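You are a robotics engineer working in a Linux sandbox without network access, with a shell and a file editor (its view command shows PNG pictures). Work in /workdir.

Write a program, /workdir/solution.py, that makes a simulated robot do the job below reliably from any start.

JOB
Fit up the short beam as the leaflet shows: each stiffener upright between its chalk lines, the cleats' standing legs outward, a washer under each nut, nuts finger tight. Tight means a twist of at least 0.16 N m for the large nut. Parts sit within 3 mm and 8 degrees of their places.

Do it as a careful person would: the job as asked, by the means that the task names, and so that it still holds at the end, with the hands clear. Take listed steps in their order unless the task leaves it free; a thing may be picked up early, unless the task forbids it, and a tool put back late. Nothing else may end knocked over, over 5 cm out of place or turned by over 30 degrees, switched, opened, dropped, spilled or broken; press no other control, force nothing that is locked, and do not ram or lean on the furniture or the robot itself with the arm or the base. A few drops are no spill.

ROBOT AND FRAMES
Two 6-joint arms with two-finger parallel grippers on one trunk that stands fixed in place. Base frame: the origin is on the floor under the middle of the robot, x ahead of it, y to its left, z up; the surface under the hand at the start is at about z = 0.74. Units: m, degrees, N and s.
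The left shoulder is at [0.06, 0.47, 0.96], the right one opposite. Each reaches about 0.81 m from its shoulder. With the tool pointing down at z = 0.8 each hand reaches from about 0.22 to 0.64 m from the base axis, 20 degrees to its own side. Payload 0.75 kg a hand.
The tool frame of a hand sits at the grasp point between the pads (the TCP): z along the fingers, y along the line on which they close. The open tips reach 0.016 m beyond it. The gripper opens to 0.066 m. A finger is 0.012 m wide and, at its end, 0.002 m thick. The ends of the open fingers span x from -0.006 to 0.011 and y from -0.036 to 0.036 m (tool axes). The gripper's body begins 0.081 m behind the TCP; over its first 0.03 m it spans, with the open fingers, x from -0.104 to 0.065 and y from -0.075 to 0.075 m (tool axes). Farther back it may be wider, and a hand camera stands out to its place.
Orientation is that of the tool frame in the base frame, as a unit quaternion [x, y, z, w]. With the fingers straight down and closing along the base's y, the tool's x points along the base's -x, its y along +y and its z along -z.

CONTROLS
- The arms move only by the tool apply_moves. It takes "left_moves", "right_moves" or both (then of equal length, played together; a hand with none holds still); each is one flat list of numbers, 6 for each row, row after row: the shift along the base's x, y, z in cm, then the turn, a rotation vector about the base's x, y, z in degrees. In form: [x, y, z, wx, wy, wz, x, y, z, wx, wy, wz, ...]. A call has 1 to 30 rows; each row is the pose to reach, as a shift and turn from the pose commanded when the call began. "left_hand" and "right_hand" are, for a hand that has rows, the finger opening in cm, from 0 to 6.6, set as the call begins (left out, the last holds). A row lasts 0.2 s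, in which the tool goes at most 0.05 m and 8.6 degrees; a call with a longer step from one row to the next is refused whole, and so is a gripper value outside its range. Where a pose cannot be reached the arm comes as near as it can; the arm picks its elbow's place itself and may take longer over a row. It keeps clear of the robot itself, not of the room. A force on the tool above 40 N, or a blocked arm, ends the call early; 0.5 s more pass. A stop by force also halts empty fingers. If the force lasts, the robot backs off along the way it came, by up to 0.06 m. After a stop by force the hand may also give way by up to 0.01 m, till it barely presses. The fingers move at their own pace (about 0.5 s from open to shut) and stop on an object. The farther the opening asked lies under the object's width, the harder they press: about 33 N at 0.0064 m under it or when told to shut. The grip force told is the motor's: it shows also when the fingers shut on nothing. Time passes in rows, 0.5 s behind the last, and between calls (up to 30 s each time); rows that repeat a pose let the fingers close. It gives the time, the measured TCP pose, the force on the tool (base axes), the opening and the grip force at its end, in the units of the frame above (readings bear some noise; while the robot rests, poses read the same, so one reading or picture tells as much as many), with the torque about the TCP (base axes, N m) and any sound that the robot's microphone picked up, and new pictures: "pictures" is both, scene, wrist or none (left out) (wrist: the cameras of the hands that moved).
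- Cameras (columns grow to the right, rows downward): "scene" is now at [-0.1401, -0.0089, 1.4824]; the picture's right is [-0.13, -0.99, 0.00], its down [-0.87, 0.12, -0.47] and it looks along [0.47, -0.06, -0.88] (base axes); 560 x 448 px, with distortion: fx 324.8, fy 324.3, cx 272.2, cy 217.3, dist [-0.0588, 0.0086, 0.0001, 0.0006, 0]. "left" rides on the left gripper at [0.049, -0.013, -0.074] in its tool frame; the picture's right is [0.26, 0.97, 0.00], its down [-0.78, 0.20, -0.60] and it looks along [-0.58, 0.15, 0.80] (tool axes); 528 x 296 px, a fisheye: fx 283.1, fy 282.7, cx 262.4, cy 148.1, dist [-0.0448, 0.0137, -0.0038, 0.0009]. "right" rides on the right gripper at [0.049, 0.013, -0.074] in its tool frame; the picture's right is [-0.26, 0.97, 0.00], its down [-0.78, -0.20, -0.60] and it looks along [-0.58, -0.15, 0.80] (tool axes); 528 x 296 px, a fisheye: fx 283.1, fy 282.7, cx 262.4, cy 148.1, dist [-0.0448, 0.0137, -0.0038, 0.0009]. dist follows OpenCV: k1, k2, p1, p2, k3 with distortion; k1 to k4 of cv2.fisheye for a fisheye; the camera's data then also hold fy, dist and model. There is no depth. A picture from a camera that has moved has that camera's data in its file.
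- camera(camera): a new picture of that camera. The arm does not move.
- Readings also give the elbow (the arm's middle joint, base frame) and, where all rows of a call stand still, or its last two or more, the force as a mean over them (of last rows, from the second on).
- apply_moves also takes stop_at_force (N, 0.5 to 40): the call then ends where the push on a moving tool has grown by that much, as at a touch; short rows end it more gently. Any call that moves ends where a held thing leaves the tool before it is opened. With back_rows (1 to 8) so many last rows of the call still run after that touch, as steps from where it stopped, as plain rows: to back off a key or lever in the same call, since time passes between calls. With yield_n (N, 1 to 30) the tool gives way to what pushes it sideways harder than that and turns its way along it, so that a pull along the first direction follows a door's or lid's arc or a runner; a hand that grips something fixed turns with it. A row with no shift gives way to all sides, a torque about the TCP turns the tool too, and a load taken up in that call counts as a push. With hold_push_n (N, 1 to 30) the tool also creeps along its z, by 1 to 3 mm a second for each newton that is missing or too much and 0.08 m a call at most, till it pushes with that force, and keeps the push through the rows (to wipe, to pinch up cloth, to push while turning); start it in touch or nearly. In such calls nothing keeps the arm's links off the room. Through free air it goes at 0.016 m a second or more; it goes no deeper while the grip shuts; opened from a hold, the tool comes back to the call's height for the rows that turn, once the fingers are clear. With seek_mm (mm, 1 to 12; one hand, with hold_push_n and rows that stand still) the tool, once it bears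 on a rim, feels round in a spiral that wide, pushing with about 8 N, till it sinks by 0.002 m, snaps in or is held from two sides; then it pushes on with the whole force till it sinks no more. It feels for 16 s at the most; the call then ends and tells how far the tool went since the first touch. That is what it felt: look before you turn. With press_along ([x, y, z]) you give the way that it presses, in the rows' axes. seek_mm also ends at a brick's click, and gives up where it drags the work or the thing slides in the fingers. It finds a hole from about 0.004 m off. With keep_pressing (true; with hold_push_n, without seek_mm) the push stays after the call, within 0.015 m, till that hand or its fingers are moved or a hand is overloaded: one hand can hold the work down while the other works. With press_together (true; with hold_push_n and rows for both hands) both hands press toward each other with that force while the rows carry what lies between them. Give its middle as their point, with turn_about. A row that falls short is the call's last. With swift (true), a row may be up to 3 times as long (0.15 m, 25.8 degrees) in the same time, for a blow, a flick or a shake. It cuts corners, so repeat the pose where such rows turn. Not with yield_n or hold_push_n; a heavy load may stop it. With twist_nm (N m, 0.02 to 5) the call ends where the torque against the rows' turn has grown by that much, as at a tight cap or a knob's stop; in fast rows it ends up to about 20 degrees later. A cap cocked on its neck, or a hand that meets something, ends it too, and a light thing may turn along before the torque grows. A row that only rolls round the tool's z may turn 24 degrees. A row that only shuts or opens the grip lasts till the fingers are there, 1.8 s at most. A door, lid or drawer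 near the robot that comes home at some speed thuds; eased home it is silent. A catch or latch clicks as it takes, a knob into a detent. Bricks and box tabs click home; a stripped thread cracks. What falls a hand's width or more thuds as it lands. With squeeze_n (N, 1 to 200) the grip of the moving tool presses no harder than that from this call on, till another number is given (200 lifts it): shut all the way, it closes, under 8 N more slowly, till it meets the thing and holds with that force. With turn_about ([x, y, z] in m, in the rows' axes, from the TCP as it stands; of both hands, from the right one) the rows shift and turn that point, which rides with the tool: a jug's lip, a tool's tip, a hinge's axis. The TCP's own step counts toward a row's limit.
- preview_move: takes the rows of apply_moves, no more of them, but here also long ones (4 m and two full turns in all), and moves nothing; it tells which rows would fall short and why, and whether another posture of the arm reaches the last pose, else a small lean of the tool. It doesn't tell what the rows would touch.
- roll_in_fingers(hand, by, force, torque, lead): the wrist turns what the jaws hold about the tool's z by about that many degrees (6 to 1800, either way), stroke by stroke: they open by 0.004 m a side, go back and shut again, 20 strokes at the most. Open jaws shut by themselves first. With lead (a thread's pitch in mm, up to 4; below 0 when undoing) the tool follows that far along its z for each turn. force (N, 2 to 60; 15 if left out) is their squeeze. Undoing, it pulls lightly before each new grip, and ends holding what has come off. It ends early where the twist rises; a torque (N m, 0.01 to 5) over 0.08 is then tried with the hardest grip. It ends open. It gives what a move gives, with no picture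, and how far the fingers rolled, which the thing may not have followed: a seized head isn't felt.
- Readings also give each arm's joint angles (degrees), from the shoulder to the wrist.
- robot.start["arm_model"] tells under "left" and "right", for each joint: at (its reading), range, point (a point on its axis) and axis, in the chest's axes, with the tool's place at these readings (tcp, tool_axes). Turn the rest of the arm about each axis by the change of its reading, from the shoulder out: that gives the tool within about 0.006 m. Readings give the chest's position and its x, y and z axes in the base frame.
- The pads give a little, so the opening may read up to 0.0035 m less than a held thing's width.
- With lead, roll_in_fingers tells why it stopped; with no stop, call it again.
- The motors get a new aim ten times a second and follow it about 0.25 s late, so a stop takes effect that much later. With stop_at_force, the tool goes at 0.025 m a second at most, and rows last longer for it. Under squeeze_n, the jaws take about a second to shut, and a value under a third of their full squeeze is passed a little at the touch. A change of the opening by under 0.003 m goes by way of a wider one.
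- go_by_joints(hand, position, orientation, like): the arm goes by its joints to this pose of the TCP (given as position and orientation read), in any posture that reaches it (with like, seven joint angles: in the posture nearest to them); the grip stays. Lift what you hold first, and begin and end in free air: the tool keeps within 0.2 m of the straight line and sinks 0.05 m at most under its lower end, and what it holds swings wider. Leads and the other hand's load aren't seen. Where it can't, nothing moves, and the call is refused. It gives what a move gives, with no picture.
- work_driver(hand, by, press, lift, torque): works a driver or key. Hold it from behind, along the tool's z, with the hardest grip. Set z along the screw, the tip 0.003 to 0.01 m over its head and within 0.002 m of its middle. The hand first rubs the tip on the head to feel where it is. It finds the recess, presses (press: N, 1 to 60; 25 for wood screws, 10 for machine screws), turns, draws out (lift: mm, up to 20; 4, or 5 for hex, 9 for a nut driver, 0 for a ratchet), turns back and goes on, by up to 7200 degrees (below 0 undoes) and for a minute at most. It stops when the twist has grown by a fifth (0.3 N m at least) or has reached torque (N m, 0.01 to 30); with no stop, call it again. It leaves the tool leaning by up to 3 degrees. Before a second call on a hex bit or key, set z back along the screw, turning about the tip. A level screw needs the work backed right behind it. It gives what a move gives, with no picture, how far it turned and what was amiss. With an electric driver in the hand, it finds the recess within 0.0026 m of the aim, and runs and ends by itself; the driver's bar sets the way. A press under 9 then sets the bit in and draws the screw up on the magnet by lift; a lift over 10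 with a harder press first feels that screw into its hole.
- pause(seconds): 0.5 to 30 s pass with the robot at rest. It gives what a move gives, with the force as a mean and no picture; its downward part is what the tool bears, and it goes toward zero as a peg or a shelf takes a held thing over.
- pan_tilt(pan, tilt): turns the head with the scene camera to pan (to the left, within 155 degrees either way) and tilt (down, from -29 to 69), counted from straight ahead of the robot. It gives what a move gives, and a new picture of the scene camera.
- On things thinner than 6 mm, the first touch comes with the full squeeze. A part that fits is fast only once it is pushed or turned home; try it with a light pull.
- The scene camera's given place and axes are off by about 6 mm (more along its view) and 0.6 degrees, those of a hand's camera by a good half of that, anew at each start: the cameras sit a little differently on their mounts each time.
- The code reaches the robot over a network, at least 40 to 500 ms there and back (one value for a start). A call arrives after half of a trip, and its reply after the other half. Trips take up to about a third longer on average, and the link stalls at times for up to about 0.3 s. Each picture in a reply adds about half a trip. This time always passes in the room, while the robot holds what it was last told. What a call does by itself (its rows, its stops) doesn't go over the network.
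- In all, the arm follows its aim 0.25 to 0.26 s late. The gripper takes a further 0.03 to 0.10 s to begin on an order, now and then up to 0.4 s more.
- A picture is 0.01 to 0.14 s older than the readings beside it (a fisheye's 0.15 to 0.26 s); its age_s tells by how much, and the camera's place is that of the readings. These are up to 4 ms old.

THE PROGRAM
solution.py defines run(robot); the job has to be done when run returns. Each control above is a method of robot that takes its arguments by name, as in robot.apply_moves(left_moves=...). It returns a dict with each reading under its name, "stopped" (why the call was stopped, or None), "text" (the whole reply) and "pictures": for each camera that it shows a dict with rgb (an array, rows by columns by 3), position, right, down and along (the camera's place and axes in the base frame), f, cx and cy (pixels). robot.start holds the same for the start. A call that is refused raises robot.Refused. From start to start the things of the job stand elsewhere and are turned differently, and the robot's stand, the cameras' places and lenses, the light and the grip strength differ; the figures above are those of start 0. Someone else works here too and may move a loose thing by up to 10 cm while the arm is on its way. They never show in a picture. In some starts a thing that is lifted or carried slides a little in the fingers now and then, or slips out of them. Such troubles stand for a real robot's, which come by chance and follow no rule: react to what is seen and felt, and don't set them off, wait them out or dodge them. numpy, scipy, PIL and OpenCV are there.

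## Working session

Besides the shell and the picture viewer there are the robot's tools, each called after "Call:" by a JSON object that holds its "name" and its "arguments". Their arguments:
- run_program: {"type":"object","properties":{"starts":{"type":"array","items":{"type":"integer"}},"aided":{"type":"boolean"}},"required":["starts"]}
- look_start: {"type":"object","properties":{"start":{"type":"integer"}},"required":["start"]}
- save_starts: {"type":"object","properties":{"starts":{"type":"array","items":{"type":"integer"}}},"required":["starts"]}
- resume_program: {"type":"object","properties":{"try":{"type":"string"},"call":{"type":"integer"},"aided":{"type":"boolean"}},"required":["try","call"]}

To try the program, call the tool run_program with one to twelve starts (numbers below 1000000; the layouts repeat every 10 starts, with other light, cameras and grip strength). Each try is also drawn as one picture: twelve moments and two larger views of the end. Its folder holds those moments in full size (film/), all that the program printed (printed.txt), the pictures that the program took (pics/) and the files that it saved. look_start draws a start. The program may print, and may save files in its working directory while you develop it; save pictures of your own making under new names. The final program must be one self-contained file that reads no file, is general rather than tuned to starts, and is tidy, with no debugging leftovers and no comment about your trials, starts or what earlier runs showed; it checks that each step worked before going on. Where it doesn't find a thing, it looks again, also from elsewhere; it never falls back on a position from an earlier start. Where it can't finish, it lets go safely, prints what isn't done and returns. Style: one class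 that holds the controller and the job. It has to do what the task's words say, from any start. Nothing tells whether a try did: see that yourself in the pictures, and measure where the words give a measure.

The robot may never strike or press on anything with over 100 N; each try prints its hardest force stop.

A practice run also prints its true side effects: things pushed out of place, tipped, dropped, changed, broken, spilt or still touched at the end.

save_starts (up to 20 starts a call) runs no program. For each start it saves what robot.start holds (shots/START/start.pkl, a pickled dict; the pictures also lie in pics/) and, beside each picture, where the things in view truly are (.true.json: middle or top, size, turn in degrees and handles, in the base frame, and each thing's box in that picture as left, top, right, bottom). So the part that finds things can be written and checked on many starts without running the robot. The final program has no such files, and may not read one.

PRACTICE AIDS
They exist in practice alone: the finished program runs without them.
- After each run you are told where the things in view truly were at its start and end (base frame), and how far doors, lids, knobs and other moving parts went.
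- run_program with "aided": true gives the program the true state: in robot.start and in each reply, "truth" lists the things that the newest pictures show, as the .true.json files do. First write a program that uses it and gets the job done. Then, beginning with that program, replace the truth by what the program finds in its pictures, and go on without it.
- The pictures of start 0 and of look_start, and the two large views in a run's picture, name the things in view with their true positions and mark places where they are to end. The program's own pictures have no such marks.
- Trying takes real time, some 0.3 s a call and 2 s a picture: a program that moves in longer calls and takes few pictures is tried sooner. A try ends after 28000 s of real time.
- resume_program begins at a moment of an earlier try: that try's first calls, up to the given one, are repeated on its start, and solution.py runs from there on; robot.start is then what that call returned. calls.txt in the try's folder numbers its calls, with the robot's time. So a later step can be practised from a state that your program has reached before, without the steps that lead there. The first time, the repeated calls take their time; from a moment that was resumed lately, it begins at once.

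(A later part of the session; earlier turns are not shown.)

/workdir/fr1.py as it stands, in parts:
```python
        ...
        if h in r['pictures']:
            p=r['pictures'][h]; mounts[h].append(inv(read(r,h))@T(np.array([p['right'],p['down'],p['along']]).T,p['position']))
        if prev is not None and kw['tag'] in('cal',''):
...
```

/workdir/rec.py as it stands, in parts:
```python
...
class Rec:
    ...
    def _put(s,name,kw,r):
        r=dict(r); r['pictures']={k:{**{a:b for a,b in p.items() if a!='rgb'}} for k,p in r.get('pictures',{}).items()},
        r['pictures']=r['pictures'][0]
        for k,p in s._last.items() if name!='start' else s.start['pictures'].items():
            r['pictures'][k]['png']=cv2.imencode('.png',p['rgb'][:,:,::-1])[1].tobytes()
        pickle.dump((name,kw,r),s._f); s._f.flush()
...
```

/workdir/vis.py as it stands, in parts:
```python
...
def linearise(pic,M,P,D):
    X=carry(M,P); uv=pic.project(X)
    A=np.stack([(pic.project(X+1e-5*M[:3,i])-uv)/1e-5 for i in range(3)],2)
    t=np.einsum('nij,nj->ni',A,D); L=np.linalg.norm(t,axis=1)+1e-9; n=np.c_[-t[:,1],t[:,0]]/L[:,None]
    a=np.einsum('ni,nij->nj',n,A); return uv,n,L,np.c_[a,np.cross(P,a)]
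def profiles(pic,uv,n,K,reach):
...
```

View /workdir/v/a.png

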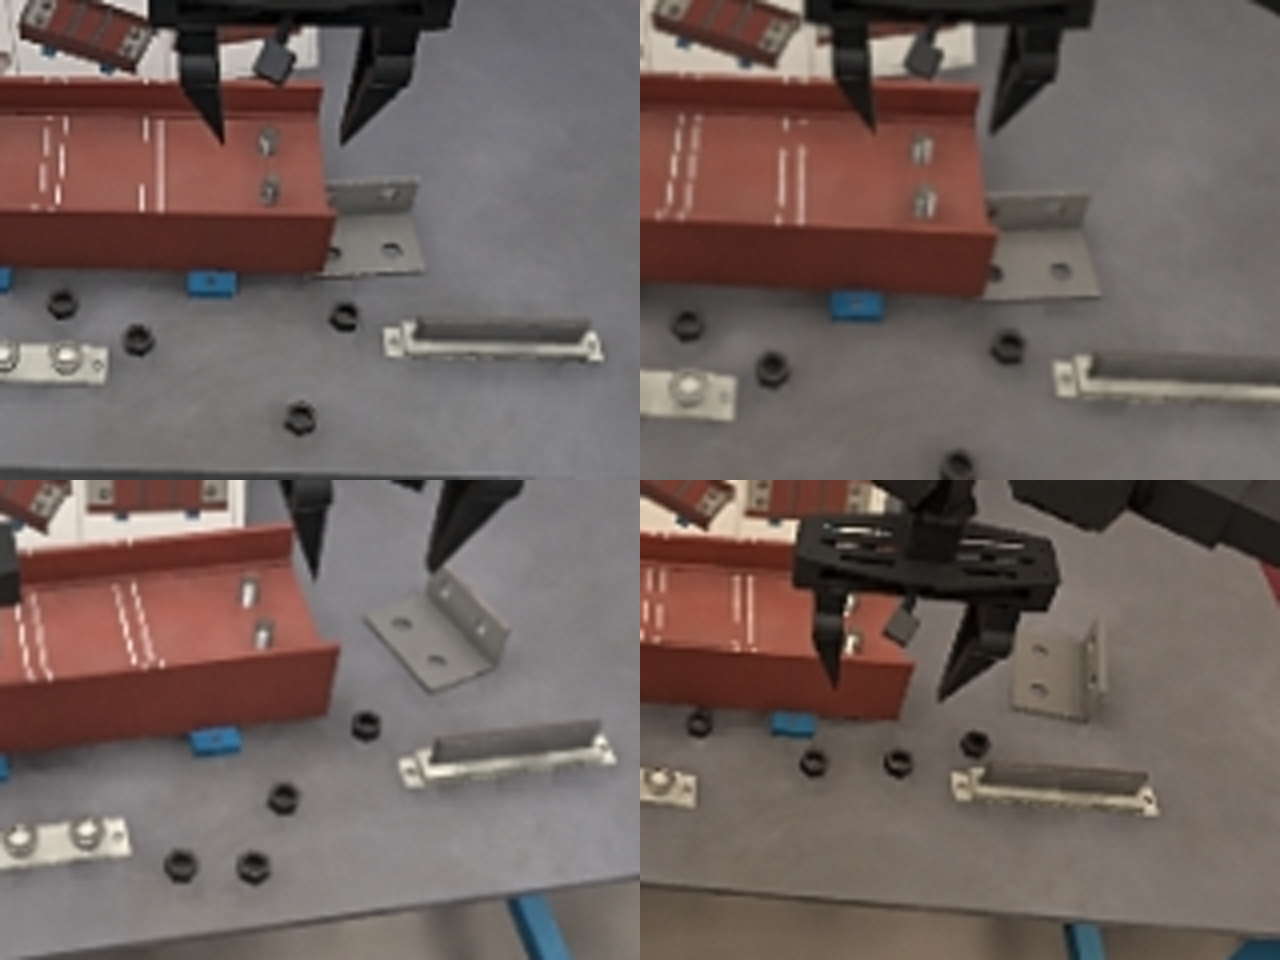

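```bash
mkdir -p /workdir/src; cd /workdir/src; cat > a_base.py <<'E'
"""Fits up the short beam: stiffeners, cleats, washers and nuts, in the leaflet's order."""

from functools import lru_cache
from itertools import product
from types import SimpleNamespace

import cv2
import numpy as np
from scipy.spatial import ConvexHull
from scipy.spatial.transform import Rotation

SIDE = {"left": 1, "right": -1}
UP = np.array([0.0, 0.0, 1.0])
DEG = np.pi / 180


# ---------------------------------------------------------------- poses (4 x 4 matrices)

def rot_x(a):
    c, s = np.cos(a), np.sin(a)
    return np.array([[1, 0, 0], [0, c, -s], [0, s, c]])


def rot_y(a):
    c, s = np.cos(a), np.sin(a)
    return np.array([[c, 0, s], [0, 1, 0], [-s, 0, c]])


def rot_z(a):
    c, s = np.cos(a), np.sin(a)
    return np.array([[c, -s, 0], [s, c, 0], [0, 0, 1]])


def frame(point=(0, 0, 0), axes=np.eye(3)):
    pose = np.eye(4)
    pose[:3, :3], pose[:3, 3] = axes, point
    return pose


def level(point, yaw=0.0):
    return frame(point, rot_z(yaw))


def pointing(point, heading=0.0, tilt=0.0, roll=0.0):
    """A tool pose with the fingers down, their tips swung toward the heading by the tilt."""
    return frame(point, rot_z(heading) @ rot_x(roll) @ rot_y(np.pi - tilt))


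def inverse(pose):
    return frame(-pose[:3, :3].T @ pose[:3, 3], pose[:3, :3].T)


def carry(pose, points):
    return np.asarray(points, float) @ pose[:3, :3].T + pose[:3, 3]


def shifted(pose, shift):
    return frame(pose[:3, 3] + shift, pose[:3, :3])


def turn_of(axes):
    return Rotation.from_matrix(axes).as_rotvec()


def twist(step):
    return frame(step[:3], Rotation.from_rotvec(step[3:]).as_matrix())


def untwist(pose):
    return np.r_[pose[:3, 3], turn_of(pose[:3, :3])]


def gap(start, end):
    """Shift and turn from one pose to another, in the axes in which both are given."""
    return np.r_[end[:3, 3] - start[:3, 3], turn_of(end[:3, :3] @ start[:3, :3].T)]


def moved(pose, step):
    return frame(pose[:3, 3] + step[:3], Rotation.from_rotvec(step[3:]).as_matrix() @ pose[:3, :3])


def between(start, end, stride, turn=6 * DEG):
    """Poses on the straight way from start (left out) to end."""
    step = gap(start, end)
    count = int(max(np.linalg.norm(step[:3]) / stride, np.linalg.norm(step[3:]) / turn)) + 1
    return [moved(start, step * (i + 1) / count) for i in range(count)]


def adjoint(pose):
    axes = pose[:3, :3]
    return np.block([[axes, np.cross(pose[:3, 3], axes.T).T], [np.zeros((3, 3)), axes]])


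def yaw_of(pose):
    return np.arctan2(pose[1, 0], pose[0, 0])


def heading_of(tool):
    return np.arctan2(-tool[0, 1], tool[1, 1])


def lean_of(pose):
    return np.arccos(np.clip(pose[2, 2], -1, 1))


def wrap(angle, period=2 * np.pi):
    return (angle + period / 2) % period - period / 2


def apart(a, b):
    """Level distance between two poses."""
    return np.linalg.norm(a[:2, 3] - b[:2, 3])


# ---------------------------------------------------------------- the arms

SHOULDER = {hand: np.array([0.06, 0.47 * side, 0.96]) for hand, side in SIDE.items()}
UPPER_ARM, FOREARM, WRIST_TO_TCP = np.array([0.05955, 0.0, 0.3]), 0.3, 0.1997
TOOL_AXES = np.array([[0.0, 0, 1], [0, 1, 0], [-1, 0, 0]])
MOUNT = {"left": twist(np.array([0.04887, -0.01327, -0.0738, -0.54311, -0.4185, 1.26417])),
         "right": twist(np.array([0.04887, 0.01327, -0.0738, -0.44648, -0.58197, 1.7599]))}


def chain(hand, q):
    """The tool's pose at these joint angles, with a point on each joint's axis and the axes."""
    waist = rot_z(q[0])
    upper = waist @ rot_y(q[1])
    fore = upper @ rot_y(q[2])
    pitch = fore @ rot_x(q[3]) @ rot_y(q[4])
    spin = pitch @ rot_x(q[5])
    shoulder = SHOULDER[hand]
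    elbow = shoulder + upper @ UPPER_ARM
    wrist = elbow + fore[:, 0] * FOREARM
    tool = frame(wrist + spin[:, 0] * WRIST_TO_TCP, spin @ TOOL_AXES)
    points = np.array([shoulder, shoulder, elbow, wrist, wrist, wrist])
    axes = np.array([UP, waist[:, 1], waist[:, 1], fore[:, 0], pitch[:, 1], spin[:, 0]])
    return tool, points, axes


def forward(hand, q):
    return chain(hand, q)[0]


def jacobian(hand, q, about=None):
    tool, points, axes = chain(hand, q)
    return np.r_[np.cross(axes, (tool[:3, 3] if about is None else about) - points).T, axes.T]


def stretch(hand, tool):
    """Distance from the shoulder to the wrist."""
    return np.linalg.norm(tool[:3, 3] - tool[:3, 2] * WRIST_TO_TCP - SHOULDER[hand])


def solve_joints(hand, tool):
    """Joint angles for a tool pose, elbow up; beyond reach, those of the stretched arm."""
    wrist = tool[:3, 3] - tool[:3, 2] * WRIST_TO_TCP - SHOULDER[hand]
    upper = np.linalg.norm(UPPER_ARM)
    span = min(np.linalg.norm(wrist), upper + FOREARM - 0.002)
    waist, rise = np.arctan2(wrist[1], wrist[0]), np.arctan2(wrist[2], np.hypot(*wrist[:2]))
    at_shoulder = np.arccos(np.clip((upper ** 2 + span ** 2 - FOREARM ** 2) / (2 * upper * span), -1, 1))
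    at_wrist = np.arccos(np.clip((FOREARM ** 2 + span ** 2 - upper ** 2) / (2 * FOREARM * span), -1, 1))
    shoulder = np.arctan2(UPPER_ARM[2], UPPER_ARM[0]) - rise - at_shoulder
    rest = (rot_z(waist) @ rot_y(at_wrist - rise)).T @ tool[:3, :3] @ TOOL_AXES.T
    return np.array([waist, shoulder, at_wrist - rise - shoulder, np.arctan2(rest[1, 0], -rest[2, 0]),
                     np.arccos(np.clip(rest[0, 0], -1, 1)), np.arctan2(rest[0, 1], rest[0, 2])])


def read_pose(reply, hand):
    return frame(reply[hand + "_position"], Rotation.from_quat(reply[hand + "_orientation"]).as_matrix())


def read_joints(reply, hand):
    """The motors' angles, sharpened with the finer reading of the tool's position."""
    angles, side = np.radians(reply[hand + "_joint angles"]), SIDE[hand]
    q = np.array([-side * angles[0], angles[1], angles[3] - np.pi / 2, -side * angles[4], angles[5],
                  -side * angles[6]])
    trust = np.r_[[1 / 0.00007] * 3, [1 / 0.0012] * 3]
    rows = jacobian(hand, q) * trust[:, None]
    miss = gap(forward(hand, q), read_pose(reply, hand)) * trust
    return q + np.linalg.solve(rows.T @ rows + np.eye(6) / 0.001 ** 2, rows.T @ miss)


def rest_band(hand, q, load):
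    """How far each joint rests from its aim after turning forward (row 0) or backward (row 1)."""
    tool, points, axes = chain(hand, q)
    shoulder, elbow, wrist = points[1:4]
    masses = [(1, (shoulder + elbow) / 2, 0.8), (2, 0.55 * elbow + 0.45 * wrist, 0.35),
              (3, 0.1 * elbow + 0.9 * wrist, 0.4), (5, tool[:3, 3] - 0.125 * tool[:3, 2], 0.6)]
    own = sum(np.where(np.arange(6) <= last, (axes * np.cross(at - points, -9.81 * mass * UP)).sum(1), 0)
              for last, at, mass in masses)
    held = (axes * np.cross(tool[:3, 3] - points, -9.81 * load * UP)).sum(1)
    sag = np.array([0, 0.23, 0.13, 0, 0, 0]) * own + LOAD_SAG * held
    friction = np.array([0.18, 0.65, 0.3, 0.2, 0.22, 0.24]) + np.array([0, 0.088, 0.07, 0, 0, 0]) * np.abs(own + held)
    return np.array([sag - friction, sag + friction]) * DEG


LOAD_SAG = np.array([0, 0.5, 0.5, 1.0, 1.0, 0])
E
cat > b_shapes.py <<'E'


# ---------------------------------------------------------------- shapes of the things
# An edge is a table of samples: place (3), step to the next sample (3), is-a-bright-line, weight.
# A solid is a convex body, given by its planes. A post is a cylinder, whose outline depends on the view.

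def line(a, b, step=0.003, bright=False, weight=1.0):
    a, b = np.array(a, float), np.array(b, float)
    count = max(2, round(np.linalg.norm(b - a) / step))
    places = a + np.outer((np.arange(count) + 0.5) / count, b - a)
    return np.c_[places, np.tile(np.r_[(b - a) / count, bright, weight], (count, 1))]


def path(corners, closed=False, **style):
    corners = list(corners) + [corners[0]] * closed
    return np.vstack([line(a, b, **style) for a, b in zip(corners, corners[1:])])


def ring(centre, radius, count=24, axes=(0, 1), weight=1.0):
    angle = (np.arange(count) + 0.5) * 2 * np.pi / count
    u, v = np.eye(3)[list(axes)]
    out = np.outer(np.cos(angle), u) + np.outer(np.sin(angle), v)
    ahead = np.outer(-np.sin(angle), u) + np.outer(np.cos(angle), v)
    return np.c_[np.array(centre) + radius * out, ahead * radius * 2 * np.pi / count, np.tile([0, weight], (count, 1))]


def hull(corners):
    planes = ConvexHull(np.array(corners, float)).equations
    return planes[np.unique(np.round(planes, 6), axis=0, return_index=True)[1]]


def box(low, high):
    return hull(list(product(*zip(low, high))))


def drum(x, y, radius, low, high):
    return hull([(x + radius * np.cos(a), y + radius * np.sin(a), z)
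                 for a in np.arange(16) * np.pi / 8 for z in (low, high)])


def rectangle(half_x, half_y, z):
    return [(-half_x, -half_y, z), (half_x, -half_y, z), (half_x, half_y, z), (-half_x, half_y, z)]


def shape(edges=(), solids=(), posts=()):
    return SimpleNamespace(edges=np.vstack([np.zeros((0, 8)), *edges]), solids=list(solids), posts=list(posts))


def assembly(parts):
    """One shape of several (shape, pose) pairs."""
    edges = [np.c_[carry(pose, part.edges[:, :3]), part.edges[:, 3:6] @ pose[:3, :3].T, part.edges[:, 6:]]
             for part, pose in parts]
    solids = [planes @ inverse(pose) for part, pose in parts for planes in part.solids]
    posts = [(*carry(pose, [foot, top]), radius) for part, pose in parts for foot, top, radius in part.posts]
    return shape(edges, solids, posts)


# The beam's frame lies under its middle, on the bearers, with y along it.
BEARER, FLANGE_TOP, WEB_TOP, STUD_TOP = 0.012, 0.082, 0.0435, 0.0684
HALF_LENGTH, HALF_OUTER, HALF_INNER = 0.2, 0.08, 0.0726
STUD_X, STUD_Y, CHALK_Y = 0.028, 0.15, 0.045


def beam_shape():
    end, outer, inner, fillet = HALF_LENGTH, HALF_OUTER, HALF_INNER, 0.0053
    edges, posts = [], []
    solids = [box((-inner, -end, FLANGE_TOP - WEB_TOP), (inner, end, WEB_TOP))]
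    for a in (-1, 1):
        solids += [box((a * inner, -end, 0), (a * outer, end, FLANGE_TOP)),
                   box((-0.1, a * 0.08, -BEARER), (0.1, a * 0.12, 0))]
        for x, z, weight in ((outer, FLANGE_TOP, 1), (inner, FLANGE_TOP, 1), (outer, 0, 0.5),
                             (inner, WEB_TOP + fillet, 0.5)):
            edges.append(line((a * x, -end, z), (a * x, end, z), 0.004, weight=weight))
        edges.append(line((-0.066, a * end, WEB_TOP), (0.066, a * end, WEB_TOP)))
        for b in (-1, 1):
            chalk, x, y = a * CHALK_Y + b * 0.0075, a * STUD_X, b * STUD_Y
            edges += [line((a * outer, b * end, 0), (a * outer, b * end, FLANGE_TOP)),
                      line((a * inner, b * end, WEB_TOP + fillet), (a * inner, b * end, FLANGE_TOP)),
                      line((-0.06, chalk, WEB_TOP), (0.06, chalk, WEB_TOP), bright=True),
                      line((a * inner, chalk, FLANGE_TOP), (a * outer, chalk, FLANGE_TOP), bright=True),
                      path([(a * 0.083, b * 0.08, 0), (a * 0.1, b * 0.08, 0), (a * 0.1, b * 0.12, 0),
                            (a * 0.083, b * 0.12, 0)], weight=0.4),
                      ring((x, y, STUD_TOP), 0.00592, weight=2)]
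            solids.append(drum(x, y, 0.008, WEB_TOP, STUD_TOP - 0.002))
            posts.append((np.array([x, y, WEB_TOP]), np.array([x, y, STUD_TOP - 0.002]), 0.008))
    return shape(edges, solids, posts)


# A loose part's frame lies in the middle of its underside.
PLATE_HALF, PLATE_THICK, PLATE_TALL = 0.072, 0.008, 0.038
CLEAT_BACK, CLEAT_HALF, CLEAT_TALL, CLEAT_THICK, CLEAT_HOLE_X = 0.0375, 0.055, 0.05, 0.006, -0.0125
WASHER_RADIUS, WASHER_THICK = 0.015, 0.004
NUT_FLATS, NUT_TALL, PITCH = 0.024, 0.013, 0.002


def plate_shape(snipe=0.008):
    a, b, top = PLATE_HALF, PLATE_THICK / 2, PLATE_TALL
    profile = [(-a, top), (-a, snipe), (snipe - a, 0), (a - snipe, 0), (a, snipe), (a, top)]
    edges = [path([(x, y, z) for x, z in profile], closed=True) for y in (-b, b)]
    edges += [line((x, -b, top), (x, b, top), 0.0015, weight=2) for x in (-a, a)]
    return shape(edges, [hull([(x, y, z) for x, z in profile for y in (-b, b)])])


def cleat_shape(thick=CLEAT_THICK, hole_x=CLEAT_HOLE_X, bore=0.009, hole_z=0.03):
    """The standing leg is at the +x end."""
    back, half, tall = CLEAT_BACK, CLEAT_HALF, CLEAT_TALL
    profile = [(-back, 0), (-back, thick), (back - thick, thick), (back - thick, tall), (back, tall), (back, 0)]
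    edges = [path([(x, y, z) for x, z in profile], closed=True) for y in (-half, half)]
    edges += [line((x, -half, z), (x, half, z), weight=0.6 if z == 0 else 1) for x, z in profile]
    for y in (-STUD_X, STUD_X):
        edges.append(ring((hole_x, y, thick), bore, weight=2))
        edges += [ring((x, y, hole_z), bore, axes=(1, 2), weight=0.6) for x in (back - thick, back)]
    return shape(edges, [box((-back, -half, 0), (back, half, thick)), box((back - thick, -half, 0), (back, half, tall))])


def washer_shape(bore=0.0085):
    top = WASHER_THICK
    return shape([ring((0, 0, top), WASHER_RADIUS, 40), ring((0, 0, top), bore, 28),
                  ring((0, 0, 0), WASHER_RADIUS, 40, weight=0.7)], [drum(0, 0, WASHER_RADIUS, 0, top)])


def nut_shape(bore=0.0075, bevel=0.0012):
    """A flat faces along x."""
    corners = [(NUT_FLATS / np.sqrt(3) * np.cos(a), NUT_FLATS / np.sqrt(3) * np.sin(a))
               for a in (np.arange(6) + 0.5) * np.pi / 3]
    low, high = bevel / 2, NUT_TALL - bevel / 2
    edges = [path([(x, y, z) for x, y in corners], closed=True, step=0.002) for z in (low, high)]
    edges += [line((x, y, low), (x, y, high), 0.002) for x, y in corners]
    edges.append(ring((0, 0, NUT_TALL), bore, weight=0.6))
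    return shape(edges, [hull([(x, y, z) for x, y in corners for z in (low, high)])])


# The fingers in the tool frame; y counts outward from the jaw's face.
TIP = 0.016


@lru_cache(maxsize=64)
def finger_shape(opening):
    far_edge = [(-0.0009, 0.0001, 0.014), (-0.0103, 0.0027, -0.012), (-0.0204, 0.0055, -0.04)]
    back_edge = [(0.01, 0.003, 0.014), (0.0125, 0.0087, 0.001), (0.0151, 0.0144, -0.012), (0.0184, 0.021, -0.028)]
    tip_edge = [(0.0104, 0, 0.0162), (-0.0001, -0.0001, 0.016)]
    window_edge = [(0.0037, 0.00185, -0.0026), (0.0115, 0.0061, -0.0435)]
    blade = tip_edge + far_edge + back_edge + [(0.0104, 0.002, TIP), (0, 0.002, TIP), (-0.0103, 0.0144, -0.012),
                                               (0.021, 0.0257, -0.04), (0.0204, 0.0055, -0.038), (-0.0204, 0.0257, -0.04)]
    heel = [(x, y, z) for x, z in ((0.021, -0.039), (0.031, -0.048), (0.033, -0.056), (0.028, -0.068),
                                   (-0.029, -0.068), (-0.0204, -0.039)) for y in (0.0055, 0.031)]
    edges, bodies = [], []
    for side in (-1, 1):
        def place(points):
            return np.array([(x, side * (opening / 2 + y), z) for x, y, z in points])
        edges += [path(place(tip_edge), step=0.0013, weight=2)]
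        edges += [path(place(points), step=0.002) for points in (far_edge, back_edge, window_edge)]
        bodies += [place(blade), place(heel)]
    fingers = shape(edges)
    fingers.bodies = [wire(corners, 0.005) for corners in bodies]
    return fingers


def wire(corners, step):
    """Points along the edges of the convex body around these corners."""
    corners = np.array(corners, float)
    pairs = {tuple(sorted((face[i], face[i - 1]))) for face in ConvexHull(corners).simplices for i in range(3)}
    return np.vstack([corners] + [line(corners[i], corners[j], step)[:, :3] for i, j in pairs])
E
cat > c_vision.py <<'E'


# ---------------------------------------------------------------- pictures and edge fitting

def picture(data):
    u, _, v = np.linalg.svd(np.array([data["right"], data["down"], data["along"]], float).T)
    rgb = np.asarray(data["rgb"], np.float32)
    return SimpleNamespace(told=frame(data["position"], u @ v), pose=frame(data["position"], u @ v),
                           focal=np.array([data["f"], data.get("fy", data["f"])]),
                           centre=np.array([data["cx"], data["cy"]]), lens=np.array(data["dist"], float),
                           fisheye=data["model"] == "fisheye", rgb=cv2.GaussianBlur(rgb, (0, 0), 0.6),
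                           free=np.ones(rgb.shape[:2], np.uint8))


def project(pic, points):
    """Pixels of points that are given in the camera's frame."""
    x, y, z = np.moveaxis(np.atleast_2d(points), -1, 0)
    k = pic.lens
    if pic.fisheye:
        radius = np.hypot(x, y) + 1e-12
        angle = np.arctan2(radius, z)
        square = np.minimum(angle ** 2, 2.5)
        scale = angle * (1 + square * (k[0] + square * (k[1] + square * (k[2] + square * k[3])))) / radius
        return np.stack([x * scale, y * scale], -1) * pic.focal + pic.centre
    x, y = x / np.maximum(z, 1e-3), y / np.maximum(z, 1e-3)
    square = np.minimum(x * x + y * y, 3)
    scale = 1 + square * (k[0] + square * (k[1] + square * k[4]))
    return np.stack([x * scale + 2 * k[2] * x * y + k[3] * (square + 2 * x * x),
                     y * scale + 2 * k[3] * x * y + k[2] * (square + 2 * y * y)], -1) * pic.focal + pic.centre


def pixels_of(pic, points):
    return project(pic, carry(inverse(pic.pose), points))


def points_at(pic, pixels, height):
    """Where the rays through these pixels meet a level plane."""
    matrix = np.array([[pic.focal[0], 0, pic.centre[0]], [0, pic.focal[1], pic.centre[1]], [0, 0, 1]])
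    undistort = cv2.fisheye.undistortPoints if pic.fisheye else cv2.undistortPoints
    flat = undistort(np.atleast_2d(pixels).astype(float)[:, None], matrix, pic.lens)[:, 0]
    rays = np.c_[flat, np.ones(len(flat))] @ pic.pose[:3, :3].T
    return pic.pose[:3, 3] + rays * ((height - pic.pose[2, 3]) / np.minimum(rays[:, 2], -1e-3))[:, None]


def sample(image, pixels):
    pixels = pixels.astype(np.float32)
    return cv2.remap(image, pixels[..., 0], pixels[..., 1], cv2.INTER_LINEAR, borderMode=cv2.BORDER_REPLICATE)


def in_view(pic, pixels, border=2):
    size = np.array(pic.free.shape[::-1])
    inside = ((pixels > border) & (pixels < size - 1 - border)).all(-1)
    index = np.where(inside[..., None], pixels + 0.5, 0).astype(int)
    return inside & (pic.free[index[..., 1], index[..., 0]] > 0)


def cover(pic, points, margin=2):
    """Marks the outline of a convex body, given in the camera's frame, as not to be looked at."""
    points = points[points[:, 2] > 0.002]
    if len(points) > 2:
        outline = cv2.convexHull(np.rint(project(pic, points)).astype(np.int32))
        cv2.fillConvexPoly(pic.free, outline, 0)
        cv2.polylines(pic.free, [outline], True, 0, 2 * margin + 1)


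def hidden(solids, eye, points, shrink):
    result = np.zeros(len(points), bool)
    for planes in solids:
        slope = (points - eye) @ planes[:, :3].T
        cross = -(planes[:, :3] @ eye + planes[:, 3] + shrink) / np.where(np.abs(slope) < 1e-12, 1e-12, slope)
        result |= np.where(slope < 0, cross, 0).max(1) < np.minimum(np.where(slope >= 0, cross, 1).min(1), 1)
    return result


def facing_edges(thing, eye):
    """The edge samples that the thing itself does not hide from an eye in its frame."""
    tables = [thing.edges]
    for foot, top, radius in thing.posts:
        axis = (top - foot) / np.linalg.norm(top - foot)
        out = eye - foot - axis * ((eye - foot) @ axis)
        share = radius / np.linalg.norm(out)
        if share < 0.7:
            for side in (-1, 1):
                offset = share * (out * share + side * np.cross(axis, out) * np.sqrt(1 - share ** 2))
                tables.append(line(foot + offset, top + offset))
    edges = np.vstack(tables)
    return edges[~hidden(thing.solids, eye, edges[:, :3], 0.0003)]


def seen_edges(pic, thing, pose, blockers):
    edges = facing_edges(thing, (inverse(pose) @ pic.pose)[:3, 3])
    points = carry(pose, edges[:, :3])
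    ahead = (points - pic.pose[:3, 3]) @ pic.pose[:3, 2] > 0.01
    return edges[ahead & in_view(pic, pixels_of(pic, points)) & ~hidden(blockers, pic.pose[:3, 3], points, 0.0002)]


def linearise(pic, pose, edges):
    """Pixels, normals and weights of edge samples, and how a twist of the thing moves them across."""
    view = inverse(pic.pose) @ pose
    points = carry(view, edges[:, :3])
    pixels = project(pic, points)
    slope = np.stack([(project(pic, points + 1e-5 * view[:3, i]) - pixels) / 1e-5 for i in range(3)], 2)
    along = np.einsum("nij,nj->ni", slope, edges[:, 3:6])
    length = np.linalg.norm(along, axis=1) + 1e-9
    normals = np.c_[-along[:, 1], along[:, 0]] / length[:, None]
    across = np.einsum("ni,nij->nj", normals, slope)
    return pixels, normals, edges[:, 7] * np.minimum(length / 5, 1), np.c_[across, np.cross(edges[:, :3], across)]


def edge_peaks(pic, pixels, normals, bright, reach):
    """For each pixel step across each sample: the exact offset of an edge there, and how sure it is."""
    track = pixels[:, None] + np.arange(-reach - 3, reach + 4.0)[None, :, None] * normals[:, None]
    aside = 1.2 * np.c_[normals[:, 1], -normals[:, 0]][:, None]
    colour = sum(sample(pic.rgb, track + k * aside) for k in (-1, 0, 1)) / 3
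    step = np.sqrt((((colour[:, 3:-1] - colour[:, 1:-3]) / 2) ** 2).mean(2))
    light = colour[..., 1:].mean(2)
    ridge = np.maximum(2 * light[:, 2:-2] - light[:, :-4] - light[:, 4:], 0) / 4
    strength = np.where(bright[:, None] > 0, ridge, step)
    before, here, after = strength[:, :-2], strength[:, 1:-1], strength[:, 2:]
    known = in_view(pic, track[:, 3:-3], 0)
    peak = (here > before) & (here >= after) & (here > 1.5) & known
    offset = np.arange(-reach, reach + 1) + peak * 0.5 * (before - after) / np.minimum(before - 2 * here + after, -1e-6)
    return offset, peak * np.minimum(here / 10, 1) ** 0.7, known


def refine(pic, thing, guess, spread, blockers=(), start=None, reaches=(6, 3, 3)):
    """Fits a thing's pose to the picture. The columns of spread are its likely twists from the guess."""
    state = np.zeros(spread.shape[1]) if start is None else start
    for reach in reaches:
        pose = guess @ twist(spread @ state)
        edges = seen_edges(pic, thing, pose, blockers)
        if len(edges) < 6:
            return None
        pixels, normals, weight, slope = linearise(pic, pose, edges)
        offset, sure, _ = edge_peaks(pic, pixels, normals, edges[:, 6], reach)
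        effect, step, each = slope @ spread, np.zeros_like(state), np.arange(len(edges))
        for scale in np.geomspace(max(reach / 2, 1), max(reach / 6, 0.6), 5):
            match = sure / (1 + ((offset - (effect @ step)[:, None]) / scale) ** 2) ** 2
            best = each, match.argmax(1)
            trust = weight * match[best] / max(scale, 0.7) ** 2
            step = np.linalg.solve((effect.T * trust) @ effect + np.eye(len(state)),
                                   effect.T @ (trust * offset[best]) - state)
        state = state + step
    miss = offset[best] - effect @ step
    score = weight @ (sure[best] * np.exp(-0.5 * (miss / 0.8) ** 2))
    return SimpleNamespace(pose=guess @ twist(spread @ state), state=state, info=(slope.T * trust) @ slope,
                           size=weight.sum(), value=score - 0.5 * state @ state, quality=score / weight.sum(),
                           share=weight @ ((np.abs(miss) < 1.2) & (sure[best] > 0)) / weight.sum())


def search(pic, thing, guess, spread, blockers=(), tries=4):
    """Like refine, but first samples the whole spread for the best starting poses."""
    edges = seen_edges(pic, thing, guess, blockers)
    if len(edges) < 6:
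        return None
    pixels, normals, weight, slope = linearise(pic, guess, edges)
    effect = slope @ spread
    _, gains, ways = np.linalg.svd(effect * np.sqrt(weight / weight.sum())[:, None], full_matrices=False)
    reach = int(np.clip(3 * np.linalg.norm(effect, axis=1).max(), 4, 70))
    _, sure, known = edge_peaks(pic, pixels, normals, edges[:, 6], reach)
    reward = np.where(known, 3.2 * cv2.GaussianBlur(sure.astype(np.float32), (9, 1), 1.3), 0.15)

    def ranked(states):
        index = np.clip(np.rint(states @ effect.T + reach), 0, 2 * reach).astype(int)
        return states[np.argsort(0.5 * (states ** 2).sum(1) - reward[np.arange(len(edges)), index] @ weight)]

    random = np.random.default_rng(0)
    states = np.r_[np.zeros((1, len(gains))), random.normal(size=(3000, len(gains))) * 1.2 * (gains > 1)] @ ways
    for jitter in (2, 1, 0.5):
        kept = ranked(states)[:60]
        noise = random.normal(size=(25 * len(kept), len(gains))) * np.minimum(jitter / (gains + 1e-9), 0.5)
        states = np.r_[kept, np.repeat(kept, 25, 0) + noise @ ways]
    states, fits = ranked(states), []
    while len(states) and len(fits) < tries:
        fits.append(refine(pic, thing, guess, spread, blockers, states[0], (5, 3, 3)))
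        states = states[((states - states[0]) @ effect.T) ** 2 @ weight > 6 * weight.sum()]
    return max(filter(None, fits), key=lambda fit: fit.value, default=None)


def spread_of(shift, turn):
    """A spread from standard deviations of shift (m) and turn (degrees), each one number or three."""
    return np.diag(np.r_[np.broadcast_to(shift, 3), np.broadcast_to(turn, 3) * DEG])
E
cat > d_control.py <<'E'


# ---------------------------------------------------------------- the controller and the job

class BeamFitter:
    """Finds the parts, moves the arms by what the hand cameras see, and fits up the beam."""

    def __init__(self, robot):
        self.robot, self.reply = robot, robot.start
        self.arms = {hand: SimpleNamespace(
            aim=read_pose(robot.start, hand), aim_known=False, opening=0.066, held=None, load=0.0,
            trim=np.zeros((2, 6)), offsets=np.zeros(6), mount=np.eye(4), slack=np.zeros(6)) for hand in SIDE}
        self.shapes = {"beam": beam_shape(), "stiffener": plate_shape(), "cleat": cleat_shape(),
                       "washer": washer_shape(), "nut": nut_shape()}
        self.beam, self.beam_guess, self.sightings = None, None, []
        self.errors, self.doubt = np.zeros(30), np.diag(self.error_priors() ** 2)

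    # ------------------------------------------------------------ calibration

    @staticmethod
    def error_priors():
        """Likely sizes of the errors: the beam's pose, then each arm's joints and camera mount."""
        arm = np.r_[np.array([1.2, 1.0, 1.0, 2.5, 2.0, 3.0]) * DEG, [0.0025] * 3, [0.25 * DEG] * 3]
        return np.r_[0.008, 0.008, 0.003, 0.05 * DEG, 0.05 * DEG, 1 * DEG, arm, arm]

    @staticmethod
    def slots(hand):
        first = 6 if hand == "left" else 18
        return slice(first, first + 6), slice(first + 6, first + 12)

    def camera_pose(self, hand, q, told, slack=0.0):
        arm = self.arms[hand]
        return forward(hand, q + arm.offsets + slack) @ inverse(forward(hand, q)) @ told @ arm.mount

    def predict(self, hand, q, told):
        """How the camera should see the beam (the fingers, if q is None), and the errors' effect on that."""
        joints, mount = self.slots(hand)
        arm, effect = self.arms[hand], np.zeros((6, 30))
        if q is None:
            view = inverse(MOUNT[hand] @ arm.mount)
        else:
            view = inverse(self.camera_pose(hand, q, told)) @ self.beam
            effect[:, :6] = np.eye(6)
            back = np.kron(np.eye(2), self.beam[:3, :3].T)
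            effect[:, joints] = -back @ jacobian(hand, q + arm.offsets, self.beam[:3, 3])
        effect[:, mount] = -adjoint(inverse(view))
        return view, effect

    def calibrate(self):
        """Least squares over all sightings for the beam's pose, the joints' offsets and the camera mounts."""
        prior = np.diag(self.error_priors() ** -2.0)
        for _ in range(3):
            normal, pull = prior.copy(), -prior @ self.errors
            for hand, q, told, seen, info in self.sightings:
                view, effect = self.predict(hand, q, told)
                miss = untwist(inverse(view) @ seen)
                weighted = effect.T @ info / np.sqrt(1 + miss @ info @ miss / 20)
                normal, pull = normal + weighted @ effect, pull + weighted @ miss
            self.doubt = np.linalg.inv(normal)
            self.errors = self.errors + self.doubt @ pull
            self.beam = self.beam_guess @ twist(self.errors[:6])
            for hand, arm in self.arms.items():
                joints, mount = self.slots(hand)
                arm.offsets, arm.mount = self.errors[joints], twist(self.errors[mount])

    def record(self, hand, q, told, seen, info, play):
        """Keeps a sighting, trusted no further than the play (a spread) that the model leaves out."""
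        info = 0.4 * info
        info = info - info @ play @ np.linalg.solve(np.eye(play.shape[1]) + play.T @ info @ play, play.T @ info)
        self.sightings.append((hand, q, told, seen, info))
        self.calibrate()

    def sight_fingers(self, hand, pic):
        view, effect = self.predict(hand, None, None)
        play = spread_of((0.0002, 0.0005, 0.0003), 0.1)
        spread = np.linalg.cholesky(effect @ self.doubt @ effect.T + play @ play.T)
        bare = SimpleNamespace(**{**vars(pic), "pose": np.eye(4), "free": np.ones_like(pic.free)})
        fit = search(bare, finger_shape(round(self.arms[hand].opening, 4)), view, spread)
        if fit and fit.share > 0.75:
            self.record(hand, None, None, fit.pose, fit.info, play)
        return fit

    def sight_beam(self, hand, pic, thing, blockers=()):
        """Finds the camera's true pose from the beam; an empty hand learns from it for good."""
        arm, q = self.arms[hand], self.joints(hand)
        view, effect = self.predict(hand, q, pic.told)
        by_joints = effect[:, self.slots(hand)[0]]
        bend = np.array([0.04, 0.04, 0.05, 0.1, 0.1, 0.1]) * DEG * (1 + 10 * arm.load)
        play = by_joints * bend
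        spread = np.linalg.cholesky(effect @ self.doubt @ effect.T + play @ play.T)
        fit = search(pic, thing, pic.pose @ view, spread, blockers, tries=6)
        if not fit or fit.size < 25 or fit.share < 0.6:
            return None
        seen = inverse(pic.pose) @ fit.pose
        if not arm.load:
            self.record(hand, q, pic.told, seen, fit.info, play)
            view = self.predict(hand, q, pic.told)[0]
        weighted = play.T @ fit.info * 0.4
        arm.slack = bend * np.linalg.solve(np.eye(6) + weighted @ play, weighted @ untwist(inverse(view) @ seen))
        pic.pose = self.camera_pose(hand, q, pic.told, arm.slack)
        return fit

    def hand_picture(self, hand):
        """The hand's newest picture with its true pose, the fingers masked out."""
        if hand not in self.reply.get("pictures", {}):
            self.reply = {**self.reply, **self.robot.camera(camera=hand)}
        arm, pic = self.arms[hand], picture(self.reply["pictures"][hand])
        pic.pose = self.camera_pose(hand, self.joints(hand), pic.told, arm.slack)
        pic.tool = pic.pose @ inverse(MOUNT[hand] @ arm.mount)
        for body in finger_shape(round(self.reply[hand + "_grip_width"], 3)).bodies:
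            cover(pic, carry(inverse(MOUNT[hand] @ arm.mount), body))
        return pic

    # ------------------------------------------------------------ motion

    def joints(self, hand):
        return read_joints(self.reply, hand)

    def tool(self, hand):
        """Where the tool truly is."""
        arm = self.arms[hand]
        return forward(hand, self.joints(hand) + arm.offsets + arm.slack)

    def motor_angles(self, hand, tool):
        arm = self.arms[hand]
        return solve_joints(hand, tool) - arm.offsets - arm.slack

    def send(self, hand, aims, opening=None, look=False, **options):
        """Plays the aims row by row. Returns whether they ran to their end."""
        arm, rows, last = self.arms[hand], [], self.arms[hand].aim
        for aim in aims:
            rows += between(last, aim, 0.048, 8.3 * DEG)
            last = aim
        while rows:
            count = next((i for i, row in enumerate(rows[:30]) if np.linalg.norm(gap(arm.aim, row)[3:]) > 2.9), 30)
            part, rows = rows[:count], rows[count:]
            call = {hand + "_moves": [float(value) for row in part
                                      for value in gap(arm.aim, row) * np.repeat([100, 1 / DEG], 3)], **options}
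            if opening is not None:
                call[hand + "_hand"], arm.opening, opening = round(100 * opening, 2), opening, None
            if look and not rows:
                call["pictures"] = "wrist"
            self.reply = self.robot.apply_moves(**call)
            arm.aim = part[-1]
            if self.reply["stopped"]:
                q = self.joints(hand)
                arm.aim, arm.aim_known = forward(hand, q - rest_band(hand, q, arm.load).mean(0)), False
                return False
        return True

    def follow(self, hand, poses, opening=None, wait=0, look=False, free=True, **options):
        """Leads the tool through these true poses, each joint's aim set ahead by its sag and friction."""
        arm, start = self.arms[hand], self.joints(hand)
        track = np.array([start] + [self.motor_angles(hand, pose) for pose in poses])
        low, high = rest_band(hand, start, arm.load) + arm.trim
        place = np.clip((start - solve_joints(hand, arm.aim) - low) / (high - low), 0.15, 0.85)
        aims, turned, since = [arm.aim] * wait, start.copy(), start.copy()
        for previous, q in zip(track, track[1:]):
            going = np.abs(q - turned) > 0.025 * DEG
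            new_place = np.where(going, q < turned, place)
            since = np.where(new_place != place, turned, since)
            if np.abs(new_place - place)[1:3].max() > 0.4:
                low, high = rest_band(hand, previous, arm.load) + arm.trim
                aims.append(forward(hand, previous - low - new_place * (high - low)))
            place, turned = new_place, np.where(going, q, turned)
            low, high = rest_band(hand, q, arm.load) + arm.trim
            aims.append(forward(hand, q - low - place * (high - low)))
        if not self.send(hand, aims + aims[-1:] * (1 + look), opening, look, **options):
            return False
        if free:
            reached = self.joints(hand)
            for joint in np.flatnonzero(np.isin(place, (0, 1))):
                way, miss = int(place[joint]), reached[joint] - track[-1, joint]
                arm.trim[way, joint] = np.clip(arm.trim[way, joint] + 0.7 * miss, -1.5 * DEG, 1.5 * DEG)
            arm.trim += np.outer([-0.5, 0.5], np.maximum(arm.trim[0] - arm.trim[1] - 0.6 * (high - low), 0))
        return True

    def move(self, hand, goal, stride=0.03, **options):
        return self.follow(hand, between(self.tool(hand), goal, stride), **options)

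    def settle(self, hand, goal, within=0.0007, tries=5):
        """Creeps onto a pose in free air. Returns the distance left."""
        for attempt in range(tries + 1):
            miss = gap(self.tool(hand), goal)
            left = np.linalg.norm(miss[:3] * (1, 1, 0.5))
            if attempt == tries or left < within and np.linalg.norm(miss[3:]) < 0.7 * DEG:
                return left
            self.follow(hand, [goal])

    def jump(self, hand, goal):
        """Goes to a pose by the joints, after which the arm's aim is known exactly."""
        arm, q = self.arms[hand], self.motor_angles(hand, goal)
        aim = forward(hand, q - rest_band(hand, q, arm.load).mean(0))
        self.reply = self.robot.go_by_joints(hand=hand, position=aim[:3, 3].tolist(),
                                             orientation=Rotation.from_matrix(aim[:3, :3]).as_quat().tolist())
        arm.aim, arm.aim_known = aim, not self.reply["stopped"]
E
cd /workdir; cat > build.sh <<'E'
#!/bin/bash
cd /workdir; cat src/[a-y]_*.py > main.py; python3 -c "import main"
E
chmod +x build.sh; ./build.sh
cat > dev.py <<'E'
import time
from main import *
from rec import Rec
np.set_printoptions(precision=1,suppress=True,linewidth=200)
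NAMES={'stiffener plate':'stiffener','end cleat':'cleat','thick washer':'washer','large nut':'nut'}
def truth(r,kind,near=None):
    out=[t for t in r.get('truth',[]) if NAMES.get(t['name'])==kind]
    if near is not None: out.sort(key=lambda t:np.linalg.norm(np.array(t['centre'][:2])-near[:2]))
    return out
def tpose(t): return level([*t['centre'][:2],t['foot_top_z'][0]],t['yaw']*DEG)
def show(pic,items,name=None,s=1.5):
    im=cv2.resize(np.clip(pic.rgb[:,:,::-1]*(0.7+0.3*pic.free[...,None]),0,255).astype(np.uint8),None,fx=s,fy=s,interpolation=cv2.INTER_CUBIC).copy()
    for k,(thing,pose,*b) in enumerate(items):
        e=seen_edges(pic,thing,pose,b[0] if b else ())
        if len(e):
            for p in pixels_of(pic,carry(pose,e[:,:3])): cv2.circle(im,tuple(np.rint(((p+0.5)*s-0.5)*16).astype(int).tolist()),12,[(0,255,0),(255,0,255),(0,255,255),(255,255,0)][k%4],-1,cv2.LINE_AA,4)
    if name: cv2.imwrite(name,im)
    return im
def fmt(M): return f"{M[:3,3]*1000} r{turn_of(M[:3,:3])/DEG}"
class Dev(BeamFitter):
    def __init__(s,robot): super().__init__(Rec(robot))
    def say(s,h,tag,goal=None,kind=None):
        r=s.reply; t=s.tool(h); e=''
        if goal is not None: g=gap(goal,t); e=f'err {g[:3]*1000} {g[3:]/DEG}'
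        if kind:
            x=truth(r,kind,t[:3,3])
            if x: e+=f" true {x[0]['centre']} y{x[0]['yaw']} t{x[0]['tilt']}"
        snd=[l for l in r['text'].split('\n') if 'sound' in l or 'heard' in l]
        print(s.robot.n,tag,t[:3,3]*1000,e,'F',r[h+'_force'],'Mz',r[h+'_moment'][2],'w',r[h+'_grip_width'],r[h+'_finger_force'],r['stopped'] or '',*snd,flush=True)
    def boot(s,hands=SIDE):
        th=truth(s.robot.start,'stiffener'); bx=th[0]['centre'][0]+0.145; by=(th[0]['centre'][1]+th[1]['centre'][1])/2
        s.beam=s.beam_guess=level([bx,by,0.752])
        for h in SIDE: s.jump(h,pointing([0.25,0.43*SIDE[h],1.0]))
        for h in hands:
            g=SIDE[h]
            for k,(dx,dy,z,hd,tl,op) in enumerate([(-.12,.17,.98,-25,10,.066),(-.07,.2,.93,-80,0,.045),(-.10,.12,.90,20,15,.066),(-.12,.1,.93,-30,-15,.03),(-.03,.15,.88,-45,20,.066)]):
                goal=pointing([bx+dx,by+g*dy,z],g*hd*DEG,tl*DEG)
                while stretch(h,goal)>0.58: goal=shifted(goal,(SHOULDER[h]-goal[:3,3])*[.02,.02,0])
                s.move(h,goal,opening=op,look=True); pic=s.hand_picture(h); a=s.sight_fingers(h,pic); pic=s.hand_picture(h); b=s.sight_beam(h,pic,s.shapes['beam'])
                print(h,k,'%.2f'%a.share,b and '%.2f %d'%(b.share,b.size),'beam',s.beam[:3,3]*1000,'off',s.arms[h].offsets/DEG,'mount',s.arms[h].mount[:3,3]*1000,'slack',s.arms[h].slack/DEG*10)
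            s.move(h,pointing([0.28,0.35*g,1.0]))
E
cat > solution.py <<'E'
import sys; sys.path.insert(0,'/workdir')
from dev import *
def run(robot):
    d=Dev(robot); d.boot(); T0=robot.start
    h='right'; nut=tpose(truth(T0,'nut',np.array([.26,-.122]))[0]); hd=wrap(yaw_of(nut)+30*DEG-60*DEG,60*DEG)+60*DEG
    G=pointing(nut[:3,3]+[0,0,0.0015+TIP],hd)
    d.move(h,shifted(G,UP*.1),opening=.04); d.say(h,'over',shifted(G,UP*.1))
    g=shifted(G,UP*.025); d.move(h,g); d.say(h,'near',g)
    for i in range(4): d.follow(h,[g]); d.say(h,'settle',g)
    d.move(h,G,stride=.008,look=True); d.say(h,'down',G,'nut')
    d.send(h,[d.arms[h].aim]*4,opening=0,look=True); d.say(h,'shut',G,'nut')
    g=shifted(G,UP*.12); d.move(h,g,look=True); d.say(h,'up',g,'nut')
    stud=carry(d.beam,[-STUD_X,-STUD_Y,STUD_TOP]); print('stud',stud*1000)
    P=pointing(stud+[0,0,0.0015+TIP],90*DEG)
    d.move(h,shifted(P,UP*.04)); g=shifted(P,UP*.008); d.move(h,g); d.settle(h,g); d.send(h,[d.arms[h].aim],look=True); d.say(h,'above',g,'nut')
    pic=d.hand_picture(h); d.sight_beam(h,pic,d.shapes['beam']); print(d.arms[h].slack/DEG*10); d.settle(h,g); d.say(h,'above',g)
    for k in range(1,8):
        g=shifted(P,UP*(.008-.003*k)); d.follow(h,[g],free=False,look=True); d.say(h,'press',g,'nut')
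    for k in range(1,7):
        g0=g; g=moved(g,np.r_[0,0,0,0,0,-30*DEG]); d.follow(h,between(g0,g,1),free=False,look=True); d.say(h,'turn',g,'nut')
    print(d.reply['text'])
    d.send(h,[d.arms[h].aim]*3,opening=.034,look=True); d.say(h,'open',g,'nut')
    g=shifted(d.tool(h),UP*.0); g=pointing(np.r_[stud[:2],stud[2]+TIP-.003],90*DEG); d.move(h,g,free=False,look=True);  d.say(h,'back',g,'nut')
    r=d.robot.roll_in_fingers(hand=h,by=720,lead=2,force=15); d.reply=r; print(r['text']); d.reply={**r,**d.robot.camera(camera=h)}; d.say(h,'rolled',g,'nut')
    r=d.robot.roll_in_fingers(hand=h,by=1800,lead=2,force=15,torque=0.3); d.reply=r; print(r['text']); d.reply={**r,**d.robot.camera(camera=h)}; d.say(h,'rolled',g,'nut')
E
```

```text
(no output)
```

Call:
{"name": "run_program", "arguments": {"starts": [0], "aided": true}}

```text
start 0: the program ran to its end; ended at 258 s after 48 calls; force stops 0; side effects: none; picture: runs/005_start0/film.png
truly, at the start (base frame, m): stiffener plate middle [0.3, 0.295, 0.762], turned -90.0 degrees; end cleat middle [0.418, 0.22, 0.765], turned -128.0 degrees; stiffener plate middle [0.3, -0.395, 0.762], turned -90.0 degrees; end cleat middle [0.492, -0.298, 0.765], turned 25.0 degrees; thick washer middle [0.27, 0.136, 0.758], turned -90.0 degrees; thick washer middle [0.27, 0.082, 0.758], turned -90.0 degrees; thick washer middle [0.27, 0.028, 0.758], turned -90.0 degrees; thick washer middle [0.27, -0.026, 0.758], turned -90.0 degrees; large nut middle [0.35, -0.04, 0.746], turned -119.0 degrees; large nut middle [0.26, -0.122, 0.746], turned -15.0 degrees; large nut middle [0.374, -0.26, 0.746], turned 1.0 degrees; large nut middle [0.236, -0.258, 0.746], turned 17.0 degrees; beam leaflet middle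 [0.674, 0.011, 0.873], turned -76.0 degrees
truly, at the end (base frame, m): stiffener plate middle [0.3, 0.295, 0.762], turned -90.0 degrees; end cleat middle [0.418, 0.22, 0.765], turned -128.0 degrees; stiffener plate middle [0.3, -0.395, 0.762], turned -90.0 degrees; end cleat middle [0.492, -0.298, 0.765], turned 25.0 degrees; thick washer middle [0.27, 0.136, 0.758], turned -90.0 degrees; thick washer middle [0.27, 0.082, 0.758], turned -90.0 degrees; thick washer middle [0.27, 0.028, 0.758], turned -90.0 degrees; thick washer middle [0.27, -0.026, 0.758], turned -90.0 degrees; large nut middle [0.35, -0.04, 0.746], turned -119.0 degrees; large nut middle [0.417, -0.2, 0.814], turned -77.0 degrees; large nut middle [0.374, -0.26, 0.746], turned 1.0 degrees; large nut middle [0.236, -0.258, 0.746], turned 17.0 degrees; beam leaflet middle [0.674, 0.011, 0.873], turned -76.0 degrees
oints allow a turn about the tool's z of: [40.0, -300.0]
chest position: [-0.0003, -0.0001, 0.9599]
chest axes: [[1.0, 0.0, 0.0004], [0.0, 1.0, 0.0001], [-0.0004, -0.0001, 1.0]]
head pan, tilt: [-7.5, 61.7]
42 open [ 418.3 -200.6  825.3] err [1.5 0.4 2.1] [ 0.2 -0.2 -0.2] true [0.417, -0.2, 0.823] y179.0 t0 F [-3.3, -2.1, 1.1] Mz 0.04 w 0.0341 0.1 
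44 back [ 418.4 -200.8  828.3] err [ 1.6  0.2 -3.4] [  0.5  -0.8 131.9] true [0.417, -0.2, 0.823] y179.0 t0 F [0.4, 2.0, -1.9] Mz 0.02 w 0.0341 0.0 
time_s: 183.8
left_position: [0.2815, 0.3562, 1.001]
left_orientation: [0.009, 1.0, 0.018, 0.013]
left_force: [-0.2, 0.3, 0.1]
left_mean force: [0.07, 0.06, -0.16]
left_moment: [-0.05, -0.02, 0.01]
left_grip_width: 0.0661
left_finger_force: 0.0
left_joint angles: [29.3, -19.8, 0.0, 121.7, -2.6, 77.8, 28.7]
left_elbow: [0.0221, 0.4923, 1.263]
right_position: [0.4209, -0.1979, 0.8154]
right_orientation: [-0.341, 0.94, 0.033, 0.009]
right_force: [-0.4, 0.0, 0.7]
right_mean force: [0.35, 0.44, -0.98]
right_moment: [0.04, 0.03, 0.01]
right_grip_width: 0.0659
right_finger_force: 0.1
right_joint angles: [35.5, 30.0, 0.0, 95.8, 4.2, 52.3, -6.9]
right_elbow: [0.2216, -0.3512, 1.187]
chest position: [0.0, 0.0, 0.9599]
chest axes: [[1.0, 0.0, 0.0], [0.0, 1.0, 0.0], [0.0, 0.0, 1.0]]
head pan, tilt: [-7.5, 61.7]
fingers rolled: 720.0
strokes: 6
46 rolled [ 421.2 -196.2  813.4] err [  4.4   4.8 -18.3] [  2.3  -0.3 -46.1] true [0.417, -0.2, 0.819] y-166.0 t0 F [-0.4, 0.0, 0.7] Mz 0.01 w 0.0659 0.1 
time_s: 257.5
left_position: [0.2814, 0.3561, 1.001]
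left_orientation: [0.009, 1.0, 0.018, 0.013]
left_force: [-0.2, -0.8, 0.9]
left_mean force: [0.01, -0.01, 0.15]
left_moment: [-0.03, 0.0, -0.04]
left_grip_width: 0.0661
left_finger_force: 0.0
left_joint angles: [29.3, -19.8, 0.0, 121.7, -2.6, 77.8, 28.7]
left_elbow: [0.0221, 0.4923, 1.263]
right_position: [0.4163, -0.2025, 0.8134]
right_orientation: [0.865, 0.5, 0.012, -0.028]
right_force: [1.0, 0.3, -0.6]
right_mean force: [-0.05, -0.11, -1.46]
right_moment: [0.03, -0.01, 0.02]
right_grip_width: 0.0323
right_finger_force: 0.0
right_joint angles: [35.5, 29.4, 0.0, 97.3, 3.9, 51.7, 153.0]
right_elbow: [0.222, -0.3532, 1.1907]
chest position: [0.0, 0.0, 0.9599]
chest axes: [[1.0, 0.0, 0.0], [0.0, 1.0, 0.0], [0.0, 0.0, 1.0]]
head pan, tilt: [-7.5, 61.7]
fingers rolled: 946.0
strokes: 7
48 rolled [ 416.6 -200.8  811.5] err [ -0.1   0.1 -20.3] [ -0.9  -2.4 154.2] true [0.417, -0.2, 0.814] y-77.0 t0 F [1.0, 0.3, -0.6] Mz 0.02 w 0.0323 0.0
```

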